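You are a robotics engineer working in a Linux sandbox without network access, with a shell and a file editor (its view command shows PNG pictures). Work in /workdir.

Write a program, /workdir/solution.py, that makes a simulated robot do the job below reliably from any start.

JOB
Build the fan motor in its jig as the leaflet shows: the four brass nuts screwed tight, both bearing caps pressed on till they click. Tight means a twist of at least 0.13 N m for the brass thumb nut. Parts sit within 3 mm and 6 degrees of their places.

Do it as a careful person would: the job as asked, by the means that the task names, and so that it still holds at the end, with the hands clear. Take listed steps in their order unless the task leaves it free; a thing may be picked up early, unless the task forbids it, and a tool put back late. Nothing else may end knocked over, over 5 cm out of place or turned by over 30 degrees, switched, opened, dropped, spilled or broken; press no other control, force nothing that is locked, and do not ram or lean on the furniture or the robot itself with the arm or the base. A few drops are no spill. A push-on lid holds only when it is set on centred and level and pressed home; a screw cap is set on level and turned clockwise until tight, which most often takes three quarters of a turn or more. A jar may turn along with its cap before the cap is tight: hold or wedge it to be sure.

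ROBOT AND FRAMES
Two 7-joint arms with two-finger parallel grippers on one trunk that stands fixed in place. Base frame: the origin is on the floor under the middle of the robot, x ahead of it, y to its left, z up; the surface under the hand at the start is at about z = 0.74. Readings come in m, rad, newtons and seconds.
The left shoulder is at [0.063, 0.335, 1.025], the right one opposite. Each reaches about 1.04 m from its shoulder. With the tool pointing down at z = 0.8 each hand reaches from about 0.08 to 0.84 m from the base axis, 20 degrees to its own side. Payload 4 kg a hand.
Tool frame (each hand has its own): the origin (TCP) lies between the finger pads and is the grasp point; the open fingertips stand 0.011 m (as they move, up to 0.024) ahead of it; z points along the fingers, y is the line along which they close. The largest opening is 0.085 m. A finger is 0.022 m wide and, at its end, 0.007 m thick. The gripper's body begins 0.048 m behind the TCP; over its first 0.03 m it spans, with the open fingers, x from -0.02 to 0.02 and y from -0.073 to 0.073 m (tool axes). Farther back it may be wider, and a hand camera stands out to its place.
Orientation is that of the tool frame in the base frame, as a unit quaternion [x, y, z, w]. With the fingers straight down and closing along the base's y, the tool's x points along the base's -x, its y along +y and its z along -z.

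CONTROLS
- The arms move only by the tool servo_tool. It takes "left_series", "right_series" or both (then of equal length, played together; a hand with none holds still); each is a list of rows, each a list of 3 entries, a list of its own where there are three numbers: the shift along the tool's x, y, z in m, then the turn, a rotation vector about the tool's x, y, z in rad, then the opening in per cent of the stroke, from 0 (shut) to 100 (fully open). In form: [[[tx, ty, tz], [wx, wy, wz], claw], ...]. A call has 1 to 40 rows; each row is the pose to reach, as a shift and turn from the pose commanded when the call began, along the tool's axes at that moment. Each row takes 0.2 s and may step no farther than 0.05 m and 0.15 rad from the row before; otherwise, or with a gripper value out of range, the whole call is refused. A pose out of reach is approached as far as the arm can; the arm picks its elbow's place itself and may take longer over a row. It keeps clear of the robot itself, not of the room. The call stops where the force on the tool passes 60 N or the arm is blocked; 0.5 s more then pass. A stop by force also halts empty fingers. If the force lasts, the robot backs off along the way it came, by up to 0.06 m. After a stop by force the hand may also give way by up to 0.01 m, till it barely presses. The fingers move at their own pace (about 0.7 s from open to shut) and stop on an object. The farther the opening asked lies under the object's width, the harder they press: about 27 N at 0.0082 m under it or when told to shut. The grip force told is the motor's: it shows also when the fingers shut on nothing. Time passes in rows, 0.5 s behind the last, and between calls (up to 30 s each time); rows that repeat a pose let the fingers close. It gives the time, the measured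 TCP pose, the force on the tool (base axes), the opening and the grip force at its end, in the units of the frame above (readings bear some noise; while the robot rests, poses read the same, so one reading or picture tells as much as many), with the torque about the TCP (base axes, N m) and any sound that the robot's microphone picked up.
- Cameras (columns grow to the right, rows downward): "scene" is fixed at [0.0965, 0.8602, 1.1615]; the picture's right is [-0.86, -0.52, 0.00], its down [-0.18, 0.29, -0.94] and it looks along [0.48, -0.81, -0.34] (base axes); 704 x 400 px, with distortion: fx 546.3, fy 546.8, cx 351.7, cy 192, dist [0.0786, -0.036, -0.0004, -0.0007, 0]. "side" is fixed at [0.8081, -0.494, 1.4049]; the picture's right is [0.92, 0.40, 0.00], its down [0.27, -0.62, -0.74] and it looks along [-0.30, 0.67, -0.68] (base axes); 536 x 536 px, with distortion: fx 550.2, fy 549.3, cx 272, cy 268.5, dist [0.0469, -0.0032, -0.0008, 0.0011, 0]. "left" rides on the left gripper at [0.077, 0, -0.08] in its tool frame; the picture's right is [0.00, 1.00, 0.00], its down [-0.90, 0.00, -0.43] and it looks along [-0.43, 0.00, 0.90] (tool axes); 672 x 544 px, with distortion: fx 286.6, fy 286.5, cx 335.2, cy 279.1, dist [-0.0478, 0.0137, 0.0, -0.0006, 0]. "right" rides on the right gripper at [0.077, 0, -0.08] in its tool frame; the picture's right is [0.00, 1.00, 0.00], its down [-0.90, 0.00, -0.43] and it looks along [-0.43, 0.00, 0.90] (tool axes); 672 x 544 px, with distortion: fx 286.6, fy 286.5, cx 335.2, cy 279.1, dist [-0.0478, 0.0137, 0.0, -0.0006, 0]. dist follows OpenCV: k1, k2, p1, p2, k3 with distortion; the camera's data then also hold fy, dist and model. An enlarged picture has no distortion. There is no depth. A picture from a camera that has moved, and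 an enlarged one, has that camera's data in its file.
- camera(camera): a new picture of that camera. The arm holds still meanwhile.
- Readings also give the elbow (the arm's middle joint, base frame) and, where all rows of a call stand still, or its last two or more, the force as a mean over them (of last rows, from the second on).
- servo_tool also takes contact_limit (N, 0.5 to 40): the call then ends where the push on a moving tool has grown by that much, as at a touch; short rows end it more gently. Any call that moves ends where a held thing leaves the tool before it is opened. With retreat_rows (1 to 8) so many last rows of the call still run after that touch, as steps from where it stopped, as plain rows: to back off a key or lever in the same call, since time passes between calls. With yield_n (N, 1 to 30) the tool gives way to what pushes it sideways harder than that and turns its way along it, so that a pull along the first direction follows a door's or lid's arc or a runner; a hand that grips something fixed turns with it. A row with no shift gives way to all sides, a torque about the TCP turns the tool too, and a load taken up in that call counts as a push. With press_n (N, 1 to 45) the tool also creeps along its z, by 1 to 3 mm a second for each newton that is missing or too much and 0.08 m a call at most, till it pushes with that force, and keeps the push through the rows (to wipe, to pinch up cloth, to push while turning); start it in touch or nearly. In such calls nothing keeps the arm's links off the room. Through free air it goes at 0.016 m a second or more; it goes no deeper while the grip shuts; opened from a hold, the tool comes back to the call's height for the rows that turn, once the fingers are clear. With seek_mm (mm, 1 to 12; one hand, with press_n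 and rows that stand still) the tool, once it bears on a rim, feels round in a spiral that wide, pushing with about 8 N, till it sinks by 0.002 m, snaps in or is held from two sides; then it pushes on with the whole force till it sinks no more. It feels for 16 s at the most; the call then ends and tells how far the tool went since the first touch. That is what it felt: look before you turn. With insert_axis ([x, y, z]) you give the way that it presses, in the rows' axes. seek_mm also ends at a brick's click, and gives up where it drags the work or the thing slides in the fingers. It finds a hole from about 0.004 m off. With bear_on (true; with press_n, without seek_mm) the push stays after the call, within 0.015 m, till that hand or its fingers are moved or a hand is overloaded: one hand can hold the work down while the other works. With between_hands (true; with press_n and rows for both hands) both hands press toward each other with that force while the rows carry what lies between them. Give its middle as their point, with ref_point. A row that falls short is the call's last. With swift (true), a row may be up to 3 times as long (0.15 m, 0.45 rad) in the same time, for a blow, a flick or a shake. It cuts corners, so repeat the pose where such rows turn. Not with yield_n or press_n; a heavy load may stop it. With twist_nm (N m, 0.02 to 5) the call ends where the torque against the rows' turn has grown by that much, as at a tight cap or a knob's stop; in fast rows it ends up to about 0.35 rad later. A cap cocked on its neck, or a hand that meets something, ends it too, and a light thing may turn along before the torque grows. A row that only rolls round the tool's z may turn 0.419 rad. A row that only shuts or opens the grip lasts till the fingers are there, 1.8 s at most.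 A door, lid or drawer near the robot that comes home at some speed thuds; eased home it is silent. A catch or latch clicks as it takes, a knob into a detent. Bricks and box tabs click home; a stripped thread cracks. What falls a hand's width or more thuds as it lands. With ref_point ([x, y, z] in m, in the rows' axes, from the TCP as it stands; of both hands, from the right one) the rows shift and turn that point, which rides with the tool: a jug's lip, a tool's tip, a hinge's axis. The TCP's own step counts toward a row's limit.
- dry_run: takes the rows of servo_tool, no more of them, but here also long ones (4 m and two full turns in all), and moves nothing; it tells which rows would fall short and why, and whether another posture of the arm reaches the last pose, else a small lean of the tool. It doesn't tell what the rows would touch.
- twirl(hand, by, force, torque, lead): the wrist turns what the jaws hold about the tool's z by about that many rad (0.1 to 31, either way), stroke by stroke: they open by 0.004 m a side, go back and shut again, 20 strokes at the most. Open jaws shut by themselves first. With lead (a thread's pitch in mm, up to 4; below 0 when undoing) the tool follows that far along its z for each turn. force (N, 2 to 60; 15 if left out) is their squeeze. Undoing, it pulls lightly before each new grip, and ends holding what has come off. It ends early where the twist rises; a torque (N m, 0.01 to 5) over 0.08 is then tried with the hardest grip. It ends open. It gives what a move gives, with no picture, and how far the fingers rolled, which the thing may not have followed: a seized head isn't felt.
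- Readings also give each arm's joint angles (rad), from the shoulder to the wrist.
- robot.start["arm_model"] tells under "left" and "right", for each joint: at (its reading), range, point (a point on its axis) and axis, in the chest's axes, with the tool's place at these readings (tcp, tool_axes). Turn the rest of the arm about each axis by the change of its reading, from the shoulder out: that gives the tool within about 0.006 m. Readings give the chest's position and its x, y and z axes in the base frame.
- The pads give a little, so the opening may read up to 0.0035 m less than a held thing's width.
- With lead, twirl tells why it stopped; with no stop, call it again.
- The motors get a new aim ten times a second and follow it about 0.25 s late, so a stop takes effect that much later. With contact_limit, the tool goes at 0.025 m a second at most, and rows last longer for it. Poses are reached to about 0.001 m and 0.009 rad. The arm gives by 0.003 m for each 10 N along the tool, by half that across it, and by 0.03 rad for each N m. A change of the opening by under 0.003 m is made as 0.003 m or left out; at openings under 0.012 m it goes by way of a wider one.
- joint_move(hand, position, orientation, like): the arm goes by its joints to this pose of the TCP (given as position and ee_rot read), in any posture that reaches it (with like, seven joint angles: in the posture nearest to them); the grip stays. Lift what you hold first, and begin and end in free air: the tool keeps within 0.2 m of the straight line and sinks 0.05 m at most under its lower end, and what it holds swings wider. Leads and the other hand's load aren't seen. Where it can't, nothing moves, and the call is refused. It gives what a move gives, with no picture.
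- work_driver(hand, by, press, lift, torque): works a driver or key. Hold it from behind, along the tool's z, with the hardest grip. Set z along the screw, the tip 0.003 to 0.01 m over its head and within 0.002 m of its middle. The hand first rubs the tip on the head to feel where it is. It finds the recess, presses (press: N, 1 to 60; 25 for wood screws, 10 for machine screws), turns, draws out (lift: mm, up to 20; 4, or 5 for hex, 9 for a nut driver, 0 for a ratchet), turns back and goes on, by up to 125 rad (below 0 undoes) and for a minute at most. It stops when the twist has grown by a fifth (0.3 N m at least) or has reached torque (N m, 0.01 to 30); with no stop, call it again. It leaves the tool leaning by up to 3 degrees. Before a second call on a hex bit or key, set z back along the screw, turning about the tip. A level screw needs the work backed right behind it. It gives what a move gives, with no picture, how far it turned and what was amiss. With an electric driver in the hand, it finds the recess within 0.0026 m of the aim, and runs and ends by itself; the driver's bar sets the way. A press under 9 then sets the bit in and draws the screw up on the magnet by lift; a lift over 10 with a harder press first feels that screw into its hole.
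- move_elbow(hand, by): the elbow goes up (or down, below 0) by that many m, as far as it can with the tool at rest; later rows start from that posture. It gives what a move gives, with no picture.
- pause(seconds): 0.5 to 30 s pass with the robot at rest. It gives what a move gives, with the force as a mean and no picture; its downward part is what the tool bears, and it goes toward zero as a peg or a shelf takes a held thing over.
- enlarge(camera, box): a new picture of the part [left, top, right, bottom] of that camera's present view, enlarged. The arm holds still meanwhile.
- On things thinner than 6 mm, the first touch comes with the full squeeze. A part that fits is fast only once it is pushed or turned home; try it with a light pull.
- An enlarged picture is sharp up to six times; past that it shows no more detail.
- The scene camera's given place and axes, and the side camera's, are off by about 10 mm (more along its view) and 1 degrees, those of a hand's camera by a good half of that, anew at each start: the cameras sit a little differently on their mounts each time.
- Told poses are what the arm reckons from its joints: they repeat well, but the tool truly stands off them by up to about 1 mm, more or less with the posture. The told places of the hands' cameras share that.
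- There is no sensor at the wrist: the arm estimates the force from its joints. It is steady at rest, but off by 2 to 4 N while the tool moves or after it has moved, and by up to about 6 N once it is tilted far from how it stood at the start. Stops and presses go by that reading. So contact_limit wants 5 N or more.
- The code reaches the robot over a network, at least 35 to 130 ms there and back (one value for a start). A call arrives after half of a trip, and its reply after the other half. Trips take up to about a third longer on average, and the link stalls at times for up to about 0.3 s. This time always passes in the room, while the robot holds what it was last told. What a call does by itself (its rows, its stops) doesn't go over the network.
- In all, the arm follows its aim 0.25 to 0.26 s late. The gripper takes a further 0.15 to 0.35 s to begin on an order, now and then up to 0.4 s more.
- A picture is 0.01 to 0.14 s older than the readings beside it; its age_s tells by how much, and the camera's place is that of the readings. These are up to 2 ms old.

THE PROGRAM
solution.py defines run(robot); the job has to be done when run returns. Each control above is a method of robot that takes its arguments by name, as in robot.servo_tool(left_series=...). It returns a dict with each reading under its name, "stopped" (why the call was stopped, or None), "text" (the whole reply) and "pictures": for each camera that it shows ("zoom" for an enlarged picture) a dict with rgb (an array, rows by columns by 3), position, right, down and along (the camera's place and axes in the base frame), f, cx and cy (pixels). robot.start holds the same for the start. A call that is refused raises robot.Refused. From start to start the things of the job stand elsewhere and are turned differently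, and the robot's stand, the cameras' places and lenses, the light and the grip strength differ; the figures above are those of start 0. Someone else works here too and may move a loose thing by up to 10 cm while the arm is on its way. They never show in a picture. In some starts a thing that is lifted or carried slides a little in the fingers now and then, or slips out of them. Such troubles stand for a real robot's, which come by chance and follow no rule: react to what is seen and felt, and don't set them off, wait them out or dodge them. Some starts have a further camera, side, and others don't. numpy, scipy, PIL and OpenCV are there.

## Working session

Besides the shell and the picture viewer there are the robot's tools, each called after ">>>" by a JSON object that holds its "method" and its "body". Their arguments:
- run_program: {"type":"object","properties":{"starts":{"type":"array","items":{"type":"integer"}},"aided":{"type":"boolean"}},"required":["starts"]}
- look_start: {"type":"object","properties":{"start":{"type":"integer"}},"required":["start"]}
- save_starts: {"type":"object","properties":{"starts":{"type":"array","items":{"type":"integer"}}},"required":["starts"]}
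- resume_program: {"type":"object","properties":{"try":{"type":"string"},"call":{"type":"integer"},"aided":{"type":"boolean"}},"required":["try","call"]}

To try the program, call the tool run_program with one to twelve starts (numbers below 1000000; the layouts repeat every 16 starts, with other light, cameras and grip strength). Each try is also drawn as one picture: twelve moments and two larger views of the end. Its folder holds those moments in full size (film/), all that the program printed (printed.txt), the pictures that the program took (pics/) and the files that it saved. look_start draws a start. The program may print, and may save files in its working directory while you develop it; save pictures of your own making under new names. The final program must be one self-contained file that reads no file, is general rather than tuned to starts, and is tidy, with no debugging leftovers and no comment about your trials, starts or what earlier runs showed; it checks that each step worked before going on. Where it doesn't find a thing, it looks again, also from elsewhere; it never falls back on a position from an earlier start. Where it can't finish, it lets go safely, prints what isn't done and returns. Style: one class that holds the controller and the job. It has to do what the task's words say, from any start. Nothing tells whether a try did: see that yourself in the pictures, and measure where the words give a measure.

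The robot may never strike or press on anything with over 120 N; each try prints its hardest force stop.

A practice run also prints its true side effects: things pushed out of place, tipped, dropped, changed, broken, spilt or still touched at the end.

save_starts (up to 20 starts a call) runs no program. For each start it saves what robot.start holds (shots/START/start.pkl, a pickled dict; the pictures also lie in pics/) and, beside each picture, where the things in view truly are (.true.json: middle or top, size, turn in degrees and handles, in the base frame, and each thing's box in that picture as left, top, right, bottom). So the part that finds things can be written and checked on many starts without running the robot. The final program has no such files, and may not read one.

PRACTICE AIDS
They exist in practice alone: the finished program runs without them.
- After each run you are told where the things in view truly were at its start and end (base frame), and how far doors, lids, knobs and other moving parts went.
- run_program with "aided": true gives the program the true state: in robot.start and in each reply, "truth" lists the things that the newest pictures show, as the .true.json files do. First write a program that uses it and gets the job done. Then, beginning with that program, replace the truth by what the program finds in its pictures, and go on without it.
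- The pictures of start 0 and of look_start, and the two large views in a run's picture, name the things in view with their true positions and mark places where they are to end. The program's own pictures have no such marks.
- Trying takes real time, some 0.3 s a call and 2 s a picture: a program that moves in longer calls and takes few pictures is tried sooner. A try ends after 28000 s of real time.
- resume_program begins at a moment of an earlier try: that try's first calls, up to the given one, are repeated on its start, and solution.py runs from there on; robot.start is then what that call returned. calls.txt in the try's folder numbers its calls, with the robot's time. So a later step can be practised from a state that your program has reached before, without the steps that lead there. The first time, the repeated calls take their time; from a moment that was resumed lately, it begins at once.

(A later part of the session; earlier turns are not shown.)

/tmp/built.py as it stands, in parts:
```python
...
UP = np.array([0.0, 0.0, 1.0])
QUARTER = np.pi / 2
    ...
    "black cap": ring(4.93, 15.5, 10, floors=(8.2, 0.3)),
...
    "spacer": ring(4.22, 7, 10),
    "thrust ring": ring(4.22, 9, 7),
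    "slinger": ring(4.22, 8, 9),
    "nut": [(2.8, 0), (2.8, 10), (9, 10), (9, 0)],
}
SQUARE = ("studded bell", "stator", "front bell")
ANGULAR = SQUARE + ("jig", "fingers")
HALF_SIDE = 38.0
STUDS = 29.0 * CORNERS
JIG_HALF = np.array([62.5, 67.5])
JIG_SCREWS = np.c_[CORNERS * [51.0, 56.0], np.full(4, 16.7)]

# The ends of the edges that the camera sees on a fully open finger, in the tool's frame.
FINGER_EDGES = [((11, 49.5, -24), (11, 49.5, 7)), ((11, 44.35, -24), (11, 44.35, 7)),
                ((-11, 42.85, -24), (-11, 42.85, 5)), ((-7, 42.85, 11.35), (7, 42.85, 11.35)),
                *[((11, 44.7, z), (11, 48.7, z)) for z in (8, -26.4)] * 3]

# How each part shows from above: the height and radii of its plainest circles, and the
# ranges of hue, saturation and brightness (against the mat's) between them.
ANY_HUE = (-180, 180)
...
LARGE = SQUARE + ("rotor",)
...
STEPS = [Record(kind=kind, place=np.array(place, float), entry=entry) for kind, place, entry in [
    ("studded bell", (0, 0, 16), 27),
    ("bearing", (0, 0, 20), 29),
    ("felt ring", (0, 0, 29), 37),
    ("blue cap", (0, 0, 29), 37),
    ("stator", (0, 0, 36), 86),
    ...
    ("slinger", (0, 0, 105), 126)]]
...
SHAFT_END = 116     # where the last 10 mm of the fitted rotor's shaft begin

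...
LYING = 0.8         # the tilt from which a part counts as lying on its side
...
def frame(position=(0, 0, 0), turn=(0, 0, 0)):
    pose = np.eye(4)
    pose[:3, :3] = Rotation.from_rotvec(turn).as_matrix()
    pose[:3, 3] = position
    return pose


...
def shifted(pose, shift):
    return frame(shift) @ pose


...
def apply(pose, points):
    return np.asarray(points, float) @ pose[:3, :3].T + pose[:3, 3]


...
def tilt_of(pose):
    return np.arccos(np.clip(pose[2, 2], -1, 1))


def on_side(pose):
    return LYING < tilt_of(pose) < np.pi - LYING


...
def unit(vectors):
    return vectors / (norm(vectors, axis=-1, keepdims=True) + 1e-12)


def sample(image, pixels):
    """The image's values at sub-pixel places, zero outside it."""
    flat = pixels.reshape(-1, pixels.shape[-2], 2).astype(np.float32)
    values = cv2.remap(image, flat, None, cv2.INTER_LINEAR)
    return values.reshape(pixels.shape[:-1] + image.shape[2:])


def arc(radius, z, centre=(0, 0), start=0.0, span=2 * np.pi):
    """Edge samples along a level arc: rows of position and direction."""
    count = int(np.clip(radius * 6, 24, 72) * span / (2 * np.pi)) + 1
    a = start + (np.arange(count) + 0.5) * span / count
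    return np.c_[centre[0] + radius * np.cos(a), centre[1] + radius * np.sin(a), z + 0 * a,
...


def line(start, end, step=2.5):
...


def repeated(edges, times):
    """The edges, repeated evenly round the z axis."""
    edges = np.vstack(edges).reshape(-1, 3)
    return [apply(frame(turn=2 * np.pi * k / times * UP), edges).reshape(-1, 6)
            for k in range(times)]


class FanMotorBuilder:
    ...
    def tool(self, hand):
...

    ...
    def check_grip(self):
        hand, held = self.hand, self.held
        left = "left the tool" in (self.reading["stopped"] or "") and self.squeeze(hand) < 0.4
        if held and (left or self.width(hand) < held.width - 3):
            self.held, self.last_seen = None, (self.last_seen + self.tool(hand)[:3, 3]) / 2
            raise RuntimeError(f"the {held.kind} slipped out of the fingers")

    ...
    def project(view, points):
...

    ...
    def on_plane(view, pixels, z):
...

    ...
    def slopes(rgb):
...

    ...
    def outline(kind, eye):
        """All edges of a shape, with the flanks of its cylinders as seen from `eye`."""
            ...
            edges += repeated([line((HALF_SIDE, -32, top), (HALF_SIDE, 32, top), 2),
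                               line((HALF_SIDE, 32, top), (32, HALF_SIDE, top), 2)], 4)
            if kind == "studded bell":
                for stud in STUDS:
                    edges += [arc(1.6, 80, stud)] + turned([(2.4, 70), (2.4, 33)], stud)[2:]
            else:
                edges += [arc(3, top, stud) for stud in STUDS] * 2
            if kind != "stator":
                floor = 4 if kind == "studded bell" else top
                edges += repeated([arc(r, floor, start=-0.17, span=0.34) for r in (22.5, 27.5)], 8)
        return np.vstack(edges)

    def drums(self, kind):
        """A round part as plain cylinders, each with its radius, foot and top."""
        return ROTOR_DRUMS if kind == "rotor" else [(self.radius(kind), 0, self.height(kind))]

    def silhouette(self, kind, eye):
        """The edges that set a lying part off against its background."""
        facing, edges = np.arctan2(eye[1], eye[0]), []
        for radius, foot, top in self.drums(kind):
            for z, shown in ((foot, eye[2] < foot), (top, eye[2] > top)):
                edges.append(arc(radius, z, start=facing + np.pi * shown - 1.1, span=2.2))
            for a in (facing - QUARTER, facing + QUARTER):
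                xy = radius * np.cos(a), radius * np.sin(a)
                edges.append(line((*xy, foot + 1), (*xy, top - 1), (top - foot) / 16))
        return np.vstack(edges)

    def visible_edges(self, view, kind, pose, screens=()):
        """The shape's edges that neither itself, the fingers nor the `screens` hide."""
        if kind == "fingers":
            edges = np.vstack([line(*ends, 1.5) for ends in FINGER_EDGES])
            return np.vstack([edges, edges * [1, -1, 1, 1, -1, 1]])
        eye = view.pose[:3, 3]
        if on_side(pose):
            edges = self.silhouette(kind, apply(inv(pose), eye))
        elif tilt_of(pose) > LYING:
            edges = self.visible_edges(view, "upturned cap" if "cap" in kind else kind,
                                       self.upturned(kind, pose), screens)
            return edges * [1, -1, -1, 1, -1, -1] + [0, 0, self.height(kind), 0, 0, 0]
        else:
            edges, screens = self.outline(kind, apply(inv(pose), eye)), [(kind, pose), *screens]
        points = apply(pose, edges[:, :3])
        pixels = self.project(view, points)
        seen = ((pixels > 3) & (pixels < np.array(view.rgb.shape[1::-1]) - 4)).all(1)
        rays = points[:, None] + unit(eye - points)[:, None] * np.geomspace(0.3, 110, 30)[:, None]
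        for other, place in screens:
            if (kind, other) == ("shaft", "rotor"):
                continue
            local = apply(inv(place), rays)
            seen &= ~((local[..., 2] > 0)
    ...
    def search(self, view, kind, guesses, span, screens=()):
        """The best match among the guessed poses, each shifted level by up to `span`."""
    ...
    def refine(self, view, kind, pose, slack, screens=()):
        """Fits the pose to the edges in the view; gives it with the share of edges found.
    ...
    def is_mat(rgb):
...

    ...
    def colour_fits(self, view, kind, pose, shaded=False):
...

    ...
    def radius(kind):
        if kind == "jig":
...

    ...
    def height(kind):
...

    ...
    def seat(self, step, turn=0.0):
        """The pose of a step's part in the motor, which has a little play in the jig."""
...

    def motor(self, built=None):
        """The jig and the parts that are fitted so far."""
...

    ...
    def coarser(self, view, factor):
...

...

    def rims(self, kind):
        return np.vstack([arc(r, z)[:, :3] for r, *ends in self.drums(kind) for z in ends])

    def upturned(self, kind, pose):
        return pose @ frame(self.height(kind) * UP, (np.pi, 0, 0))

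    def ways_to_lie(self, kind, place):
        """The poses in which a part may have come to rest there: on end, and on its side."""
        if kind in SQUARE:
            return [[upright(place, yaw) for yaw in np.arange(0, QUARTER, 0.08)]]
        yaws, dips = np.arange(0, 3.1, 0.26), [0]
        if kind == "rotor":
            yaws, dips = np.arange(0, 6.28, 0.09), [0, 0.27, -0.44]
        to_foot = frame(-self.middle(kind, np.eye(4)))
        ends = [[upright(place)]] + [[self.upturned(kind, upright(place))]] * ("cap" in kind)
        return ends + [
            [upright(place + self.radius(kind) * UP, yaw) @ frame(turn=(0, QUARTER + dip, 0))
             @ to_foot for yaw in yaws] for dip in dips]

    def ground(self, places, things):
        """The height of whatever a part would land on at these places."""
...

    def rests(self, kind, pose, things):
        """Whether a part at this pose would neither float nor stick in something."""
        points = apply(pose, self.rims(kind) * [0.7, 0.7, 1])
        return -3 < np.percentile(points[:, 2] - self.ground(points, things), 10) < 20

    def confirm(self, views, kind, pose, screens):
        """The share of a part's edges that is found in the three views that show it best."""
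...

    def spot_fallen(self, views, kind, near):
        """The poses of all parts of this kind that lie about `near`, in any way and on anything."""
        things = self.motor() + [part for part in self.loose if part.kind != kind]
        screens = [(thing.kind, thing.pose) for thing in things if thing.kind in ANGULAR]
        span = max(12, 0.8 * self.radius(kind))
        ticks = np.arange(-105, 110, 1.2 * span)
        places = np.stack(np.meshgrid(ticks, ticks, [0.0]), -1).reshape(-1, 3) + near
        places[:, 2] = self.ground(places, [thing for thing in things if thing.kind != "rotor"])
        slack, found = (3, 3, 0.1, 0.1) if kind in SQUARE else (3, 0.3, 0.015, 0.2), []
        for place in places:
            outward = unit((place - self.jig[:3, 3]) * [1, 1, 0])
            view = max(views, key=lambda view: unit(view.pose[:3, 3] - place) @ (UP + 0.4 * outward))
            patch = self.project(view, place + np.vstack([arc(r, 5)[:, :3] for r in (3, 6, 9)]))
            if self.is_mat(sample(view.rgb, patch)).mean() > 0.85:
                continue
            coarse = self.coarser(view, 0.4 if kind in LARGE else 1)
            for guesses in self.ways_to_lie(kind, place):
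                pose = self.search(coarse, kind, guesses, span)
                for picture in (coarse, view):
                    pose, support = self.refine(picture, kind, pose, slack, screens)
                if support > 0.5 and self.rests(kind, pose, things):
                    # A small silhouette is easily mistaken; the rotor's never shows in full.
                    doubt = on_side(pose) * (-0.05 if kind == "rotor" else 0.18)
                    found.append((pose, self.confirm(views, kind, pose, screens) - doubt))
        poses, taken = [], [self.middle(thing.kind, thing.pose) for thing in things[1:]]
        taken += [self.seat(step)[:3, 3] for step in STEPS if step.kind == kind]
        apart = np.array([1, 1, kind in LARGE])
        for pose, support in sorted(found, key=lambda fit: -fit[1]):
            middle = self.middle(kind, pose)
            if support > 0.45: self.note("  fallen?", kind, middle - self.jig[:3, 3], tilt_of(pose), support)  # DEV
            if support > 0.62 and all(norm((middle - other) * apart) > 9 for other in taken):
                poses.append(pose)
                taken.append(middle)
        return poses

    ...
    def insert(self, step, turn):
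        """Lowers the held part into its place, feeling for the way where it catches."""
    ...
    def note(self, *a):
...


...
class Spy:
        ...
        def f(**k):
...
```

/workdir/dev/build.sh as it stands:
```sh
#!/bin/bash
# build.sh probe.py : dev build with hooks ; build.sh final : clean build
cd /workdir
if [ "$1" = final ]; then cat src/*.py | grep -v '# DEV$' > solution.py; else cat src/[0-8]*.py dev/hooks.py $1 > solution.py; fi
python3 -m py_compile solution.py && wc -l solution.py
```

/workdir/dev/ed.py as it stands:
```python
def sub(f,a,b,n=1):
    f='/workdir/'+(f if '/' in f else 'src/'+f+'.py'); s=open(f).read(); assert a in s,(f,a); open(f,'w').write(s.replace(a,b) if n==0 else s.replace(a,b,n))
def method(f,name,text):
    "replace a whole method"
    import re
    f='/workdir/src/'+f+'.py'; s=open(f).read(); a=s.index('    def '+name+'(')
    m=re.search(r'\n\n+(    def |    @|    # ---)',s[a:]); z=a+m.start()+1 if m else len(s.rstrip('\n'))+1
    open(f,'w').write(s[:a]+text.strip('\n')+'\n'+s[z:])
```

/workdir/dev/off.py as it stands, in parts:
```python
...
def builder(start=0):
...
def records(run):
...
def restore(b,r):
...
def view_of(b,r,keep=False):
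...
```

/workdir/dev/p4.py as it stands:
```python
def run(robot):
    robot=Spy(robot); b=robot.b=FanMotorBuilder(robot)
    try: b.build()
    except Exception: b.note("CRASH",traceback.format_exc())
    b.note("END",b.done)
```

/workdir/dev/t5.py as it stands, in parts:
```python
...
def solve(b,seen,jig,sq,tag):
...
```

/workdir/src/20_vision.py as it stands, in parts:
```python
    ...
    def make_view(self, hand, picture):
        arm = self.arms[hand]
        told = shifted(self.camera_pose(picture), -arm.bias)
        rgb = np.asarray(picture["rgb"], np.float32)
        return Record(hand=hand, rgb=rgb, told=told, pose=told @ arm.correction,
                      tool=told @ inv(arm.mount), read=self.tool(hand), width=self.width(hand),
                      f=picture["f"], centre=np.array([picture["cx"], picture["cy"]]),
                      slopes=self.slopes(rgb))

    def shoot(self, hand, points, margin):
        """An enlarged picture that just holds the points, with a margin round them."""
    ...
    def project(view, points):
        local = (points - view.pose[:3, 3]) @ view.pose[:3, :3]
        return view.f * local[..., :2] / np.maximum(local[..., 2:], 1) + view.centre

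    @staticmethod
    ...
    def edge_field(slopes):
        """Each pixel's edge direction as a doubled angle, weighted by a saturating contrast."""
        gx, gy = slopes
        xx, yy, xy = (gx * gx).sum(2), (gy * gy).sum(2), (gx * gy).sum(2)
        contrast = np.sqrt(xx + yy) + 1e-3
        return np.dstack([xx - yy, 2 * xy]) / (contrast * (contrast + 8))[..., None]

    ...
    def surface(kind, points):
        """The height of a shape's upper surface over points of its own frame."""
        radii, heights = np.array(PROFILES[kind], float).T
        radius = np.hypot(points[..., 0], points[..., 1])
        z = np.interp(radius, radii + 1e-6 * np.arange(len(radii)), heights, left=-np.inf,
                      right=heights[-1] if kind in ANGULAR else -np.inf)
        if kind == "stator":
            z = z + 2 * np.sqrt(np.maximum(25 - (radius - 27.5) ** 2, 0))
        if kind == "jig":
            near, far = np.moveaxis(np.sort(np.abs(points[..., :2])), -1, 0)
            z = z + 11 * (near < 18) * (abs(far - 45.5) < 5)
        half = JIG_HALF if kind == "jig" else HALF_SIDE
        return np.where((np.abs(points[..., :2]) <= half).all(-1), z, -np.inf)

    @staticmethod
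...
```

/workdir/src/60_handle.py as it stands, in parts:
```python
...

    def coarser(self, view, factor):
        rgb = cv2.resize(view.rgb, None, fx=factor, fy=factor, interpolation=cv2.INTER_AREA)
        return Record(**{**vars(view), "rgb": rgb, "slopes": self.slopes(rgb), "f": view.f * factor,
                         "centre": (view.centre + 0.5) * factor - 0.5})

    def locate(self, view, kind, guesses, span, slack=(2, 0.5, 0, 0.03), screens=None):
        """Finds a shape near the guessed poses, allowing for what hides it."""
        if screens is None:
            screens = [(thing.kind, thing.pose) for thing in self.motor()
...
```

View /workdir/dev/a.png

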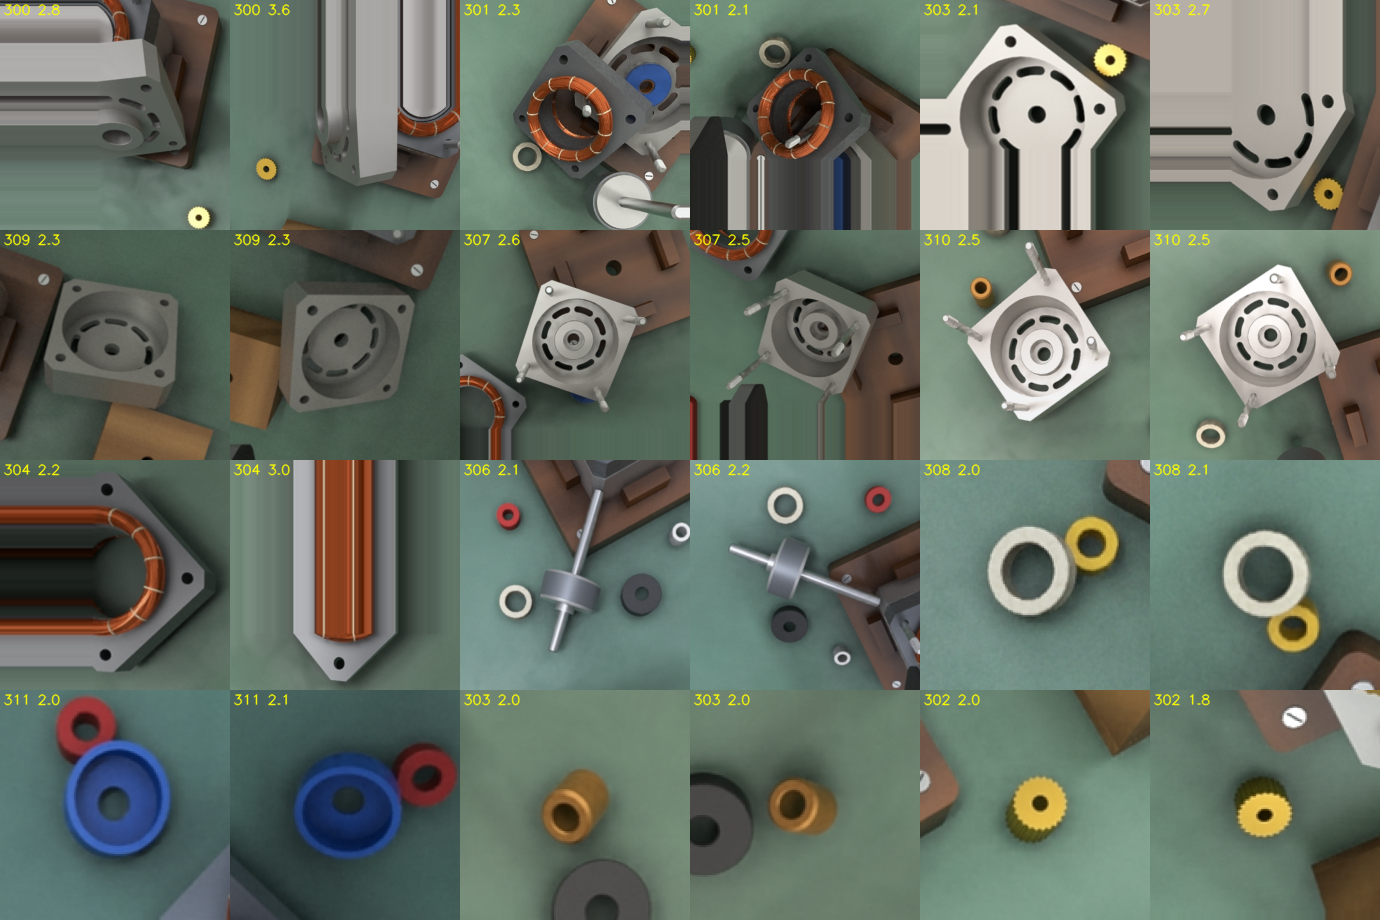

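```bash
cd /workdir; cat > dev/prof.py <<'E'
import sys; sys.path.insert(0,'dev')
from off import *
for run in sys.argv[1:]:
    for r in records(run):
        if r['name']=='servo_tool' and 'line_up' in r['stack']:
            s=r['state']; h=s['hand']; rows=r['args'][h+'_series']
            if len(rows)<4 or not s['held']: continue
            F=[frame(1e3*np.array(a),b) for a,b,_ in rows]; o=r['arms'][h]['aim']@inv(F[-1])
            print(s['held'].kind[:7].ljust(7),*[int((o@f@s['held'].pose)[2,3]-s['bench']) for f in F])
E
python3 dev/prof.py runs/027_start201 runs/027_start206
```

```text
studded 20 20 20 27 42 49 52 52 52 52 52 41 41 41 41 41
bearing 36 59 82 104 111 111 103 103 103
felt ri 31 52 74 96 112 113 111 109 109
blue ca 20 20 20 20 29 45 52 58 82 105 112 114 112 112 112
stator  46 72 95 113 112 110 110 110 110
rotor   20 40 64 66 66 67 67 74 97 115 114 112 111 111
spacer  20 20 20 20 24 47 69 92 112 118 140 142 142 142
thrust  20 28 28 30 52 76 100 123 142 140 140 140
front b 45 66 86 105 121 140 143 143 143 143 143 144 144 144
nut     20 25 48 71 94 110 127 143 143 128 115 111 111
nut     24 39 59 82 102 114 111 111 111
nut     20 21 28 28 42 65 89 111 112 111 111 110 110
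nut     24 24 36 58 80 100 113 124 135 139 139
bearing 20 20 20 20 20 20 36 60 83 101 124 140 142 140 140
felt ri 24 48 71 94 113 116 138 143 141 140 140
black c 49 75 90 105 112 114 128 140 142 143 143 143 143 143 143
slinger 20 20 20 20 20 20 20 28 51 74 97 113 121 143 142 140 140
studded 30 35 44 42 42 42 42 42 42 42 42
bearing 20 28 51 65 67 67 67 70 93 110 112 104 102 102
felt ri 33 57 80 102 113 113 111 109 109
blue ca 33 44 48 53 60 83 107 113 113 113 113 113
stator  26 50 73 97 114 114 113 110 110 110
rotor   24 40 51 51 51 51 51 51 69 92 114 114 114 114 114
spacer  42 63 84 105 125 142 142 142 142
thrust  20 20 20 20 20 20 20 33 57 81 105 128 142 144 145 145
front b 23 48 60 63
front b 63 64 66 86 108 122 144 144 144 144 144 144
nut     46 63 66 66 66 66 84 102 125 141 143 133 119 114 114
nut     39 57 75 93 110 110 110 110 110
nut     21 43 67 91 109 130 145 143 125 114 110 110
nut     19 34 42 44
nut     58 82 103 114 119 122 122
bearing 20 21 27 27 27 27 27 37 61 84 105 128 141 142 141 141
felt ri 20 20 20 37 46 46 48 70 93 110 133 144 140 140 140
black c 20 20 37 60 66 66 73 96 112 118 140 143 143 143
slinger 20 20 20 20 24 46 69 92 110 132 144 141 141 141
```

```bash
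cd /workdir; cp -r src dev/src_before_general; python3 - <<'E'
import sys; sys.path.insert(0,'dev')
from off import *
NAMES={'bearing':'sleeve bearing','blue cap':'blue bearing','black cap':'black bearing','felt ring':'felt','studded bell':'studded','front bell':'front end'}
import re
out=[]
for run in sorted(glob.glob('runs/031_*')):
    R=records(run); L=open(run+'/log.txt').read()
    for m in re.finditer(r'#(\d+) TROUBLE the ([a-z ]+) slipped(?s:.*?)TRUE [a-z ]+(\[.*\]) near',L):
        r=R[int(m[1])-1]; s=r['state']; tool=1e3*np.array(r['reply'][s['hand']+'_position'][:2])-s['jig'][:2,3]; o=s['last_seen'][:2]-s['jig'][:2,3]
        P=[np.array(p[:2]) for p,t in eval(m[3])]; p=min(P,key=lambda p:norm(p-tool)); u=unit(tool-o)
        out.append(('R' if 'row' in (r['reply']['stopped'] or 'row') else '')+'%d:%d,%d'%(norm(tool-o),(p-tool)@u,np.cross(np.r_[u,0],np.r_[p-tool,0])[2]))
print(*out)
E
```

```text
97:-87,2 35:-34,3 273:-30,9 111:-52,-2 211:-34,-8 206:-60,1 107:-76,2 74:-48,-1 202:99,-76 142:-96,-1 120:-42,-12 190:-60,1 138:-46,1 150:-69,-1 164:61,48 R188:-59,-6 111:-241,-57 88:-189,-6 42:-41,0 70:-45,4 315:-59,13 261:50,34 R86:-70,0 162:-82,0 329:-90,-6 186:-197,-57 62:93,0 80:55,19 151:19,-7 142:-88,-1 R1:0,0 167:-69,1 179:-46,-46 138:-62,-2 72:-21,3 R325:-74,-18 R95:-60,6 130:-61,0 126:-100,-1 116:-53,37 97:-50,7 221:-67,22
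```

```bash
cd /workdir; python3 - <<'E'
import sys; sys.path.insert(0,'dev')
from ed import *
sub('10_motion','''            self.held, self.last_seen = None, (self.last_seen + self.tool(hand)[:3, 3]) / 2
''','''            way = (self.tool(hand)[:3, 3] - self.last_seen) * [1, 1, 0]
            self.held, self.last_seen = None, self.last_seen + unit(way) * max(norm(way) - 45, 0)
''')
sub('00_head','''    "upturned cap": [(4.93, 0), (4.93, 1.6), (13.2, 1.6), (13.2, 10), (15.5, 10), (15.5, 0.3)],
''','')
sub('00_head','''(9, 10), (9, 0)],
}
SQUARE = ("studded bell", "stator", "front bell")
''','''(9, 10), (9, 0)],
    "cap's inside": [(4.93, 0), (4.93, 1.6), (13.2, 1.6), (13.2, 10), (15.5, 10), (15.5, 0.3)],
    "bell's inside": [(5, 9), (5, 13), (32.8, 13), (32.8, 33)],
    "bell's back": [(5, 76), (5, 80)],
}
UNDERSIDES = {"blue cap": "cap's inside", "black cap": "cap's inside",
              "front bell": "bell's inside", "studded bell": "bell's back"}

# The large parts as plain drums, the main one first: radius or half side, foot and top.
DRUMS = {
    "studded bell": [(38, 0, 30), (31.5, 30, 80)], "stator": [(38, 10, 26), (27.5, 0, 36)],
    "front bell": [(38, 0, 24), (15.9, 24, 33)],
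    "rotor": [(21.85, 37, 55), (3.3, 0.5, 29), (3.3, 64, 117.5)],
}
SQUARE = ("studded bell", "stator", "front bell", "bell's inside", "bell's back")
''')
sub('00_head','''ROTOR_DRUMS = [(21.85, 37, 55), (3.3, 0.5, 29), (3.3, 64, 117.5)]    # radius, foot and top
''','')
sub('00_head','''def repeated(edges, times):
    """The edges, repeated evenly round the z axis."""
    edges = np.vstack(edges).reshape(-1, 3)
    return [apply(frame(turn=2 * np.pi * k / times * UP), edges).reshape(-1, 6)
            for k in range(times)]
''','''def moved(pose, edges):
    return np.c_[apply(pose, edges[:, :3]), edges[:, 3:] @ pose[:3, :3].T]


def repeated(edges, times):
    """The edges, repeated evenly round the z axis."""
    return [moved(frame(turn=2 * np.pi * k / times * UP), np.vstack(edges)) for k in range(times)]
''')
sub('20_vision','''                floor = 4 if kind == "studded bell" else top
''','''                floor = np.interp(25, *np.transpose(profile))
''')
sub('20_vision','''        """A round part as plain cylinders, each with its radius, foot and top."""
        return ROTOR_DRUMS if kind == "rotor" else [(self.radius(kind), 0, self.height(kind))]
''','''        return DRUMS.get(kind, [(self.radius(kind), 0, self.height(kind))])

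    def upturned(self, kind):
        """The move that turns a part end over end where it is."""
        return frame(self.height(kind) * UP, (np.pi, 0, 0))
''')
sub('20_vision','''        """The edges that set a lying part off against its background."""
''','''        """The edges that set a lying part off against its background."""
        if kind in SQUARE:
            half, foot, top = DRUMS[kind][0]
            side = [(half, -32, foot), (half, 32, foot), (half, 32, top), (half, -32, top)]
            return np.vstack(repeated([line(a, b) for a, b in zip(side, side[1:] + side)], 4))
''')
sub('20_vision','''        if on_side(pose):
            edges = self.silhouette(kind, apply(inv(pose), eye))
        elif tilt_of(pose) > LYING:
            edges = self.visible_edges(view, "upturned cap" if "cap" in kind else kind,
                                       self.upturned(kind, pose), screens)
            return edges * [1, -1, -1, 1, -1, -1] + [0, 0, self.height(kind), 0, 0, 0]
        else:
            edges, screens = self.outline(kind, apply(inv(pose), eye)), [(kind, pose), *screens]
''','''        if on_side(pose) and kind not in SQUARE:
            edges = self.silhouette(kind, apply(inv(pose), eye))
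        else:
            face, turn = kind, np.eye(4)
            if apply(inv(pose), eye)[2] < 0:
                face, turn = UNDERSIDES.get(kind, kind), self.upturned(kind)
            edges = moved(turn, self.outline(face, apply(inv(pose @ turn), eye)))
            screens = [(face, pose @ turn), *screens]
            if kind in SQUARE and abs(pose[2, 2]) < 0.95:
                edges = np.vstack([edges, self.silhouette(kind, eye)])
''')
sub('40_find','        if on_side(pose):\n','        if on_side(pose) and kind != "stator":\n')
sub('65_fallen','''    def upturned(self, kind, pose):
        return pose @ frame(self.height(kind) * UP, (np.pi, 0, 0))

''','')
method('65_fallen','rims','''    def rims(self, kind):
        points = np.vstack([arc(r, z)[:, :3] for r, *ends in self.drums(kind) for z in ends])
        x, y = abs(unit(points[:, :2])).T
        square = norm(points[:, :2], axis=1) > 30
        points[square, :2] /= np.maximum.reduce([x, y, (x + y) * 38 / 70])[square, None]
        return points
''')
method('65_fallen','ways_to_lie','''    def ways_to_lie(self, kind):
        """The poses in which a part may have come to rest over the origin, grouped by tilt."""
        step, spins = 0.5, [0.0]
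        tilts = [0, QUARTER, 0.35, 0.7, 1.15]
        if kind in SQUARE:
            step, spins, tilts = 0.25, np.arange(0, QUARTER, 0.2), np.linspace(0, QUARTER, 7)
        if kind in UNDERSIDES:
            tilts = [*tilts, *(np.pi - tilt for tilt in tilts if tilt < QUARTER)]
        if kind == "rotor":
            step, tilts = 0.09, [0, 1.13, 1.3, 1.44, QUARTER, 1.7, 1.84]
        rims, groups = self.rims(kind), []
        for tilt in tilts:
            yaws = np.linspace(0, 2 * np.pi, int(2 * np.pi * np.sin(tilt) / step) + 2)[1:]
            turns = [frame(turn=Rotation.from_euler("ZYZ", (yaw, tilt, spin)).as_rotvec())
                     for yaw, spin in product(yaws, spins)]
            groups.append([shifted(turn, -np.r_[self.middle(kind, turn)[:2],
                                                apply(turn, rims)[:, 2].min()]) for turn in turns])
        return groups
''')
method('65_fallen','rests','''    def rests(self, kind, pose, things):
        """Whether a part at this pose would neither float nor stick in something."""
        points = apply(pose, self.rims(kind) * [0.7, 0.7, 1])
        gaps = points[:, 2] - self.ground(points, things)
        return np.percentile(gaps, 10) > -3 and gaps.min() < 20
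''')
method('65_fallen','confirm','''    def home_in(self, view, kind, guesses, span, freedom, screens):
        """Fits a part that may lie any way, first to a coarse and then to a finer picture."""
        scale = self.scale(view, guesses[0][:3, 3])
        sizes = (0.5, 1.2, 2) if kind in LARGE else (1.5, 2) if kind == "nut" else (1.5, 3)
        views = [self.coarser(view, min(size / scale, 1)) for size in sizes]
        pose = self.search(views[0], kind, guesses, span)
        for picture in views:
            pose, support = self.refine(picture, kind, pose, freedom * np.array([3, 3, 0.2, 0.2]),
                                        screens)
        return pose, support

    def confirm(self, views, kind, pose, screens):
        """A part's pose from the three views that show it best, with the share of edges found."""
        fits = []
        counts = [len(self.visible_edges(view, kind, pose)) for view in views]
        for view in views:
            if len(self.visible_edges(view, kind, pose, screens)) > 0.5 * max(counts):
                fit, support = self.home_in(view, kind, [pose], 7, 0.4, screens)
                if self.colour_fits(view, kind, fit, shaded=True):
                    fits.append((support, fit, view.pose[:3, 3]))
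        if len(fits) < 3:
            return pose, 0.0
        supports, poses, eyes = zip(*sorted(fits, key=lambda fit: -fit[0])[:3])
        middles = np.array([self.middle(kind, pose) for pose in poses])
        across = [1.01 * np.eye(3) - np.outer(ray, ray) for ray in unit(middles - eyes)]
        middle = np.linalg.solve(sum(across), sum(a @ m for a, m in zip(across, middles)))
        turns = Rotation.from_matrix(np.array(poses)[:, :3, :3])
        pose = frame(turn=turns.mean().as_rotvec())
        discord = (norm(middles - middle, axis=1).mean() / 60
                   + norm(turns.apply(UP) - pose[:3, 2], axis=1).mean())
        return shifted(pose, middle - self.middle(kind, pose)), np.mean(supports) - discord
''')
method('65_fallen','spot_fallen','''    def spot_fallen(self, views, kind, near):
        """The poses of all parts of this kind that lie about `near`, in any way and on anything."""
        things = self.motor() + [part for part in self.loose if part.kind != kind]
        screens = [(thing.kind, thing.pose) for thing in things if thing.kind in ANGULAR]
        span, ways, found = max(12, 0.8 * self.radius(kind)), self.ways_to_lie(kind), []
        ticks = np.arange(-105, 110, 1.2 * span)
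        places = np.stack(np.meshgrid(ticks, ticks, [0.0]), -1).reshape(-1, 3) + near
        places[:, 2] = self.ground(places, [thing for thing in things if thing.kind != "rotor"])
        for group, place in product(ways, places):
            outward = unit((place - self.jig[:3, 3]) * [1, 1, 0])
            view = max(views, key=lambda view: unit(view.pose[:3, 3] - place) @ (UP + 0.4 * outward))
            patch = self.project(view, place + np.vstack([arc(r, 5)[:, :3] for r in (3, 6, 9)]))
            if self.is_mat(sample(view.rgb, patch)).mean() > 0.85:
                continue
            guesses = [shifted(way, place) for way in group]
            pose, support = self.home_in(view, kind, guesses, span, 1, screens)
            if support > 0.5 and self.colour_fits(view, kind, pose, shaded=True):
                pose, support = self.confirm(views, kind, pose, screens)
                # A small silhouette is easily mistaken; a large one never shows in full.
                support -= on_side(pose) * (-0.05 if kind in LARGE else 0.15)
                found += [(pose, support)] * bool(self.rests(kind, pose, things))
        poses, taken = [], [self.middle(thing.kind, thing.pose) for thing in things[1:]]
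        taken += [self.seat(step)[:3, 3] for step in STEPS if step.kind == kind]
        apart = np.array([1, 1, kind in LARGE])
        for pose, support in sorted(found, key=lambda fit: -fit[1]):
            middle = self.middle(kind, pose)
            if support > 0.45: self.note("  fallen?", kind, middle - self.jig[:3, 3], tilt_of(pose), support)  # DEV
            if support > 0.62 and all(norm((middle - other) * apart) > 9 for other in taken):
                poses.append(pose)
                taken.append(middle)
        return poses
''')
E
cat > dev/t34.py <<'E'
# t34.py start:call ... : offline spot_fallen on the drop runs
import sys,time,re; sys.path.insert(0,'dev')
from off import *
cv2.setNumThreads(1)
def load(b,spec):
    a=spec.split(':'); run='runs/%s_start%s'%(a[2] if len(a)>2 else '031',a[0]); n=int(a[1])
    R=records(run); rs=[r for r in R[:n] if r['name']=='enlarge'][-6:]; restore(b,rs[-1])
    views=[view_of(b,x,keep=True) for x in rs]; kind=b.last_kind
    near=np.mean([b.on_plane(v,[336,272],b.bench+16) for v in views],0)
    N={'bearing':'sleeve bearing','blue cap':'blue bearing','black cap':'black bearing','felt ring':'felt','studded bell':'studded','front bell':'front end'}.get(kind,kind)
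    ts={(*(1e3*np.array(t['centre'])-b.jig[:3,3]).round().astype(int).tolist(),t['tilt']) for r in rs for t in r['reply'].get('truth',[]) if N in t['name'] and norm(1e3*np.array(t['centre'])-near)<170}
    return views,kind,near,ts
def job(spec):
    b=builder(0); views,kind,near,ts=load(b,spec); t=time.time(); L=[]; b.note=lambda *a:L.append(a) if 'fallen' in a[0] else None
    P=b.spot_fallen(views,kind,near); K=[]
    for a in L:
        if all(norm(a[2]-k[2])>4 or abs(a[3]-k[3])>.2 for k in K): K.append(a)
    return '%s %s %s | '%(spec,kind,ts)+'; '.join('%d,%d,%d %d° %.2f'%(*np.rint(a[2]),np.degrees(a[3]),a[4]) for a in K[:4])+' | n=%d %ds'%(len(P),time.time()-t)
if __name__=='__main__':
    from multiprocessing import Pool
    for s in Pool(2).imap(job,sys.argv[1:]): print(s,flush=True)
E
dev/build.sh dev/p4.py; OMP_NUM_THREADS=1 timeout 570 python3 dev/t34.py 308:123 303:178 307:88 301:186
```

```text
1774 solution.py
308:123 felt ring {(-95, 71, 7, 22)} | -95,72,8 21° 0.89; -96,73,8 9° 0.52 | n=1 51s
303:178 bearing {(-145, -77, 10, 140)} | -145,-77,9 39° 0.90; -67,-136,8 92° 0.51; -149,-75,9 15° 0.48 | n=1 73s
307:88 studded bell {(-54, 63, 59, 15)} | -49,58,35 14° 0.88 | n=1 444s
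301:186 stator {(-56, 31, 51, 52)} | -56,31,51 52° 0.96 | n=1 113s
```

```bash
cd /workdir; python3 - <<'E'
import sys; sys.path.insert(0,'dev')
from ed import *
method('60_handle','coarser','''    def coarser(self, view, factor):
        if factor not in view.copies:
            rgb = cv2.resize(view.rgb, None, fx=factor, fy=factor, interpolation=cv2.INTER_AREA)
            view.copies[factor] = Record(**dict(
                vars(view), rgb=rgb, slopes=self.slopes(rgb), copies={}, f=view.f * factor,
                centre=(view.centre + 0.5) * factor - 0.5))
        return view.copies[factor]
''')
sub('20_vision','slopes=self.slopes(rgb))\n\n    def shoot','slopes=self.slopes(rgb), copies={})\n\n    def shoot')
sub('65_fallen','self.coarser(view, min(size / scale, 1))','self.coarser(view, min(round(size / scale, 2), 1))')
sub('65_fallen','''        for group, place in product(ways, places):
''','''        for group, place in product(ways, sorted(places, key=lambda place: norm(place - near))):
''')
sub('65_fallen','''                found += [(pose, support)] * bool(self.rests(kind, pose, things))
''','''                if self.rests(kind, pose, things):
                    found.append((pose, support))
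                    if kind in LARGE and support > 0.85:
                        break
''')
sub('65_fallen','''            tilts = [*tilts, *(np.pi - tilt for tilt in tilts if tilt < QUARTER)]
''','''            tilts = sorted({*tilts, *(np.pi - tilt for tilt in tilts)}, key=np.sin)
''')
E
dev/build.sh dev/p4.py; cat > /tmp/pr.py <<'E'
import sys; sys.path.insert(0,'dev')
from t34 import *
import cProfile,pstats
cProfile.run("print(job(sys.argv[1]))",'/tmp/prof'+sys.argv[1]); pstats.Stats('/tmp/prof'+sys.argv[1]).strip_dirs().sort_stats('cumtime').print_stats(16)
E
export OMP_NUM_THREADS=1; (python3 /tmp/pr.py 311:138 | grep -v '^$' | cut -c1-130 > /tmp/o1) & python3 /tmp/pr.py 309:474 | grep -v '^$' | cut -c1-130; wait; cat /tmp/o1
```

```text
1780 solution.py
309:474 front bell {(24, -116, 26, 149)} | 25,-114,30 149° 0.95 | n=1 87s
Thu Dec 24 20:49:58 2026    /tmp/prof309:474
         16613486 function calls (16613468 primitive calls) in 87.284 seconds
   Ordered by: cumulative time
   List reduced from 403 to 16 due to restriction <16>
   ncalls  tottime  percall  cumtime  percall filename:lineno(function)
        1    0.000    0.000   87.284   87.284 {built-in method builtins.exec}
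        1    0.005    0.005   87.284   87.284 <string>:1(<module>)
        1    0.016    0.016   87.279   87.279 t34.py:13(job)
        1    0.012    0.012   87.015   87.015 built.py:1308(spot_fallen)
      108    0.006    0.000   86.695    0.803 built.py:1276(home_in)
      108   12.876    0.119   64.896    0.601 built.py:584(search)
     6810    5.303    0.001   38.612    0.006 built.py:535(visible_edges)
    37113   24.958    0.001   24.958    0.001 built.py:428(project)
      324    0.279    0.001   21.090    0.065 built.py:621(refine)
    12695    5.676    0.000   13.412    0.001 built.py:461(surface)
     6810    0.229    0.000   11.397    0.002 built.py:476(outline)
   128600    6.643    0.000    6.643    0.000 {method 'reduce' of 'numpy.ufunc' objects}
    86421    1.759    0.000    5.908    0.000 built.py:192(arc)
     8931    0.115    0.000    5.421    0.001 built.py:185(sample)
    19505    0.032    0.000    5.040    0.000 {method 'all' of 'numpy.ndarray' objects}
    19523    0.017    0.000    5.007    0.000 _methods.py:66(_all)
311:138 blue cap {(-82, 182, 8, 166)} | -81,182,9 166° 0.92; -82,182,5 6° 0.66; -82,182,10 59° 0.59; -82,182,9 122° 0.55 | n=1 88s
Thu Dec 24 20:49:59 2026    /tmp/prof311:138
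         17414533 function calls (17414515 primitive calls) in 88.474 seconds
   Ordered by: cumulative time
   List reduced from 402 to 16 due to restriction <16>
   ncalls  tottime  percall  cumtime  percall filename:lineno(function)
        1    0.000    0.000   88.474   88.474 {built-in method builtins.exec}
        1    0.003    0.003   88.474   88.474 <string>:1(<module>)
        1    0.005    0.005   88.471   88.471 t34.py:13(job)
        1    0.040    0.040   88.278   88.278 built.py:1308(spot_fallen)
      810    0.039    0.000   86.257    0.106 built.py:1276(home_in)
      810    9.752    0.012   44.670    0.055 built.py:584(search)
     1620    0.907    0.001   41.050    0.025 built.py:621(refine)
    14519    4.591    0.000   37.929    0.003 built.py:535(visible_edges)
   105895   17.794    0.000   17.794    0.000 built.py:428(project)
    48454    7.216    0.000   17.121    0.000 built.py:461(surface)
       39    0.010    0.000   17.105    0.439 built.py:1287(confirm)
   322513   13.781    0.000   13.781    0.000 {method 'reduce' of 'numpy.ufunc' objects}
      810    1.045    0.001    7.261    0.009 built.py:451(edge_field)
    68853    0.049    0.000    6.370    0.000 {method 'sum' of 'numpy.ndarray' objects}
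    68853    0.025    0.000    6.321    0.000 _methods.py:49(_sum)
    62973    0.055    0.000    5.857    0.000 {method 'all' of 'numpy.ndarray' objects}
```

```bash
cd /workdir; python3 - <<'E'
import sys; sys.path.insert(0,'dev')
from ed import *
sub('20_vision','''        half = JIG_HALF if kind == "jig" else HALF_SIDE
        return np.where((np.abs(points[..., :2]) <= half).all(-1), z, -np.inf)
''','''        length, width = JIG_HALF if kind == "jig" else (HALF_SIDE, HALF_SIDE)
        return np.where((x <= length) & (y <= width), z, -np.inf)
''')
sub('20_vision','''        radius = np.hypot(points[..., 0], points[..., 1])
''','''        x, y = abs(points[..., 0]), abs(points[..., 1])
        radius = np.sqrt(x * x + y * y)
''')
sub('20_vision','''            near, far = np.moveaxis(np.sort(np.abs(points[..., :2])), -1, 0)
            z = z + 11 * (near < 18) * (abs(far - 45.5) < 5)
''','''            z = z + 11 * (np.minimum(x, y) < 18) * (abs(np.maximum(x, y) - 45.5) < 5)
''')
sub('20_vision','''        xx, yy, xy = (gx * gx).sum(2), (gy * gy).sum(2), (gx * gy).sum(2)
''','''        xx, yy, xy = (np.einsum("ijk,ijk->ij", *pair) for pair in ((gx, gx), (gy, gy), (gx, gy)))
''')
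sub('20_vision','''        local = (points - view.pose[:3, 3]) @ view.pose[:3, :3]
        return view.f * local[..., :2] / np.maximum(local[..., 2:], 1) + view.centre
''','''        axes, eye = view.pose[:3, :3].T, view.pose[:3, 3:]
        local = axes @ points.reshape(-1, 3).T - axes @ eye
        pixels = local[:2] * (view.f / np.maximum(local[2], 1)) + view.centre[:, None]
        return pixels.T.reshape(points.shape[:-1] + (2,))
''')
E
dev/build.sh dev/p4.py; head -10 dev/off.py; python3 dev/drops.py runs/031_* | awk '/^==/{s=substr($2,10)} /@/{match($0,/@[0-9]+/); printf "%s:%s ", s, substr($0,RSTART+1,RLENGTH-1)}' > /tmp/specs; echo "26:263:026 39:80:026 39:142:026 39:173:026 39:204:026 211:30:030 211:103:030 211:130:030 214:128:027" >> /tmp/specs; cp /tmp/specs dev/specs.txt; (OMP_NUM_THREADS=1 nohup python3 dev/t34.py $(cat /tmp/specs) > /tmp/t34.out 2>&1 &) ; sleep 240; cat /tmp/t34.out
```

```text
1782 solution.py
# offline helpers: load builder code + a run's log
import sys,glob,json,pickle,numpy as np,cv2,types
np.set_printoptions(precision=2,suppress=True,linewidth=200)
src=''.join(open(f).read() for f in sorted(glob.glob('/workdir/src/[0-8]*.py')))+open('/workdir/dev/hooks.py').read()
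open('/tmp/built.py','w').write(src); exec(compile(src,'/tmp/built.py','exec'),globals())
def builder(start=0):
    st=pickle.load(open(f'/workdir/shots/{start%16}/start.pkl','rb'))
    return FanMotorBuilder(types.SimpleNamespace(start=st,n=0,out=sys.stdout))
def pic(f):
    p=json.load(open(f[:-3]+'json')); p['rgb']=cv2.imread(f)[...,::-1].copy(); return p
300:116 felt ring {(-152, 173, 4, 0)} | -154,173,5 6° 0.86; -155,173,7 24° 0.59 | n=1 11s
300:173 blue cap {(-90, -28, 5, 0)} | -90,-28,5 2° 0.90 | n=1 79s
300:297 front bell {(-45, -31, 67, 74)} |  | n=0 138s
301:78 studded bell {(16, 116, 40, 0)} | 16,116,15 0° 0.91 | n=1 1s
301:186 stator {(-56, 31, 51, 52)} | -56,31,51 52° 0.96 | n=1 17s
302:147 blue cap {(-56, 48, 22, 0)} | -57,48,21 0° 0.94; -58,48,22 48° 0.60; -57,48,24 21° 0.56; -56,48,27 36° 0.55 | n=1 59s
302:204 stator {(-61, 121, 19, 0)} | -62,121,19 0° 0.95 | n=1 0s
302:311 front bell {(45, -156, 16, 0)} | 45,-155,12 0° 0.95 | n=1 0s
302:369 nut {(-75, -91, 6, 0)} | -76,-91,5 0° 0.93; -23,1,96 38° 0.87; -76,-93,4 15° 0.79; -23,1,94 27° 0.75 | n=2 22s
303:88 studded bell {(66, 136, 40, 0)} | 66,135,15 0° 0.88 | n=1 1s
303:178 bearing {(-145, -77, 10, 140)} | -145,-77,9 39° 0.90; -67,-136,8 92° 0.51; -149,-75,9 14° 0.48 | n=1 35s
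303:492 felt ring {(-62, -81, 3, 0), (-51, 51, 19, 0)} | -51,50,20 1° 0.95; -51,50,20 21° 0.63 | n=1 33s
```

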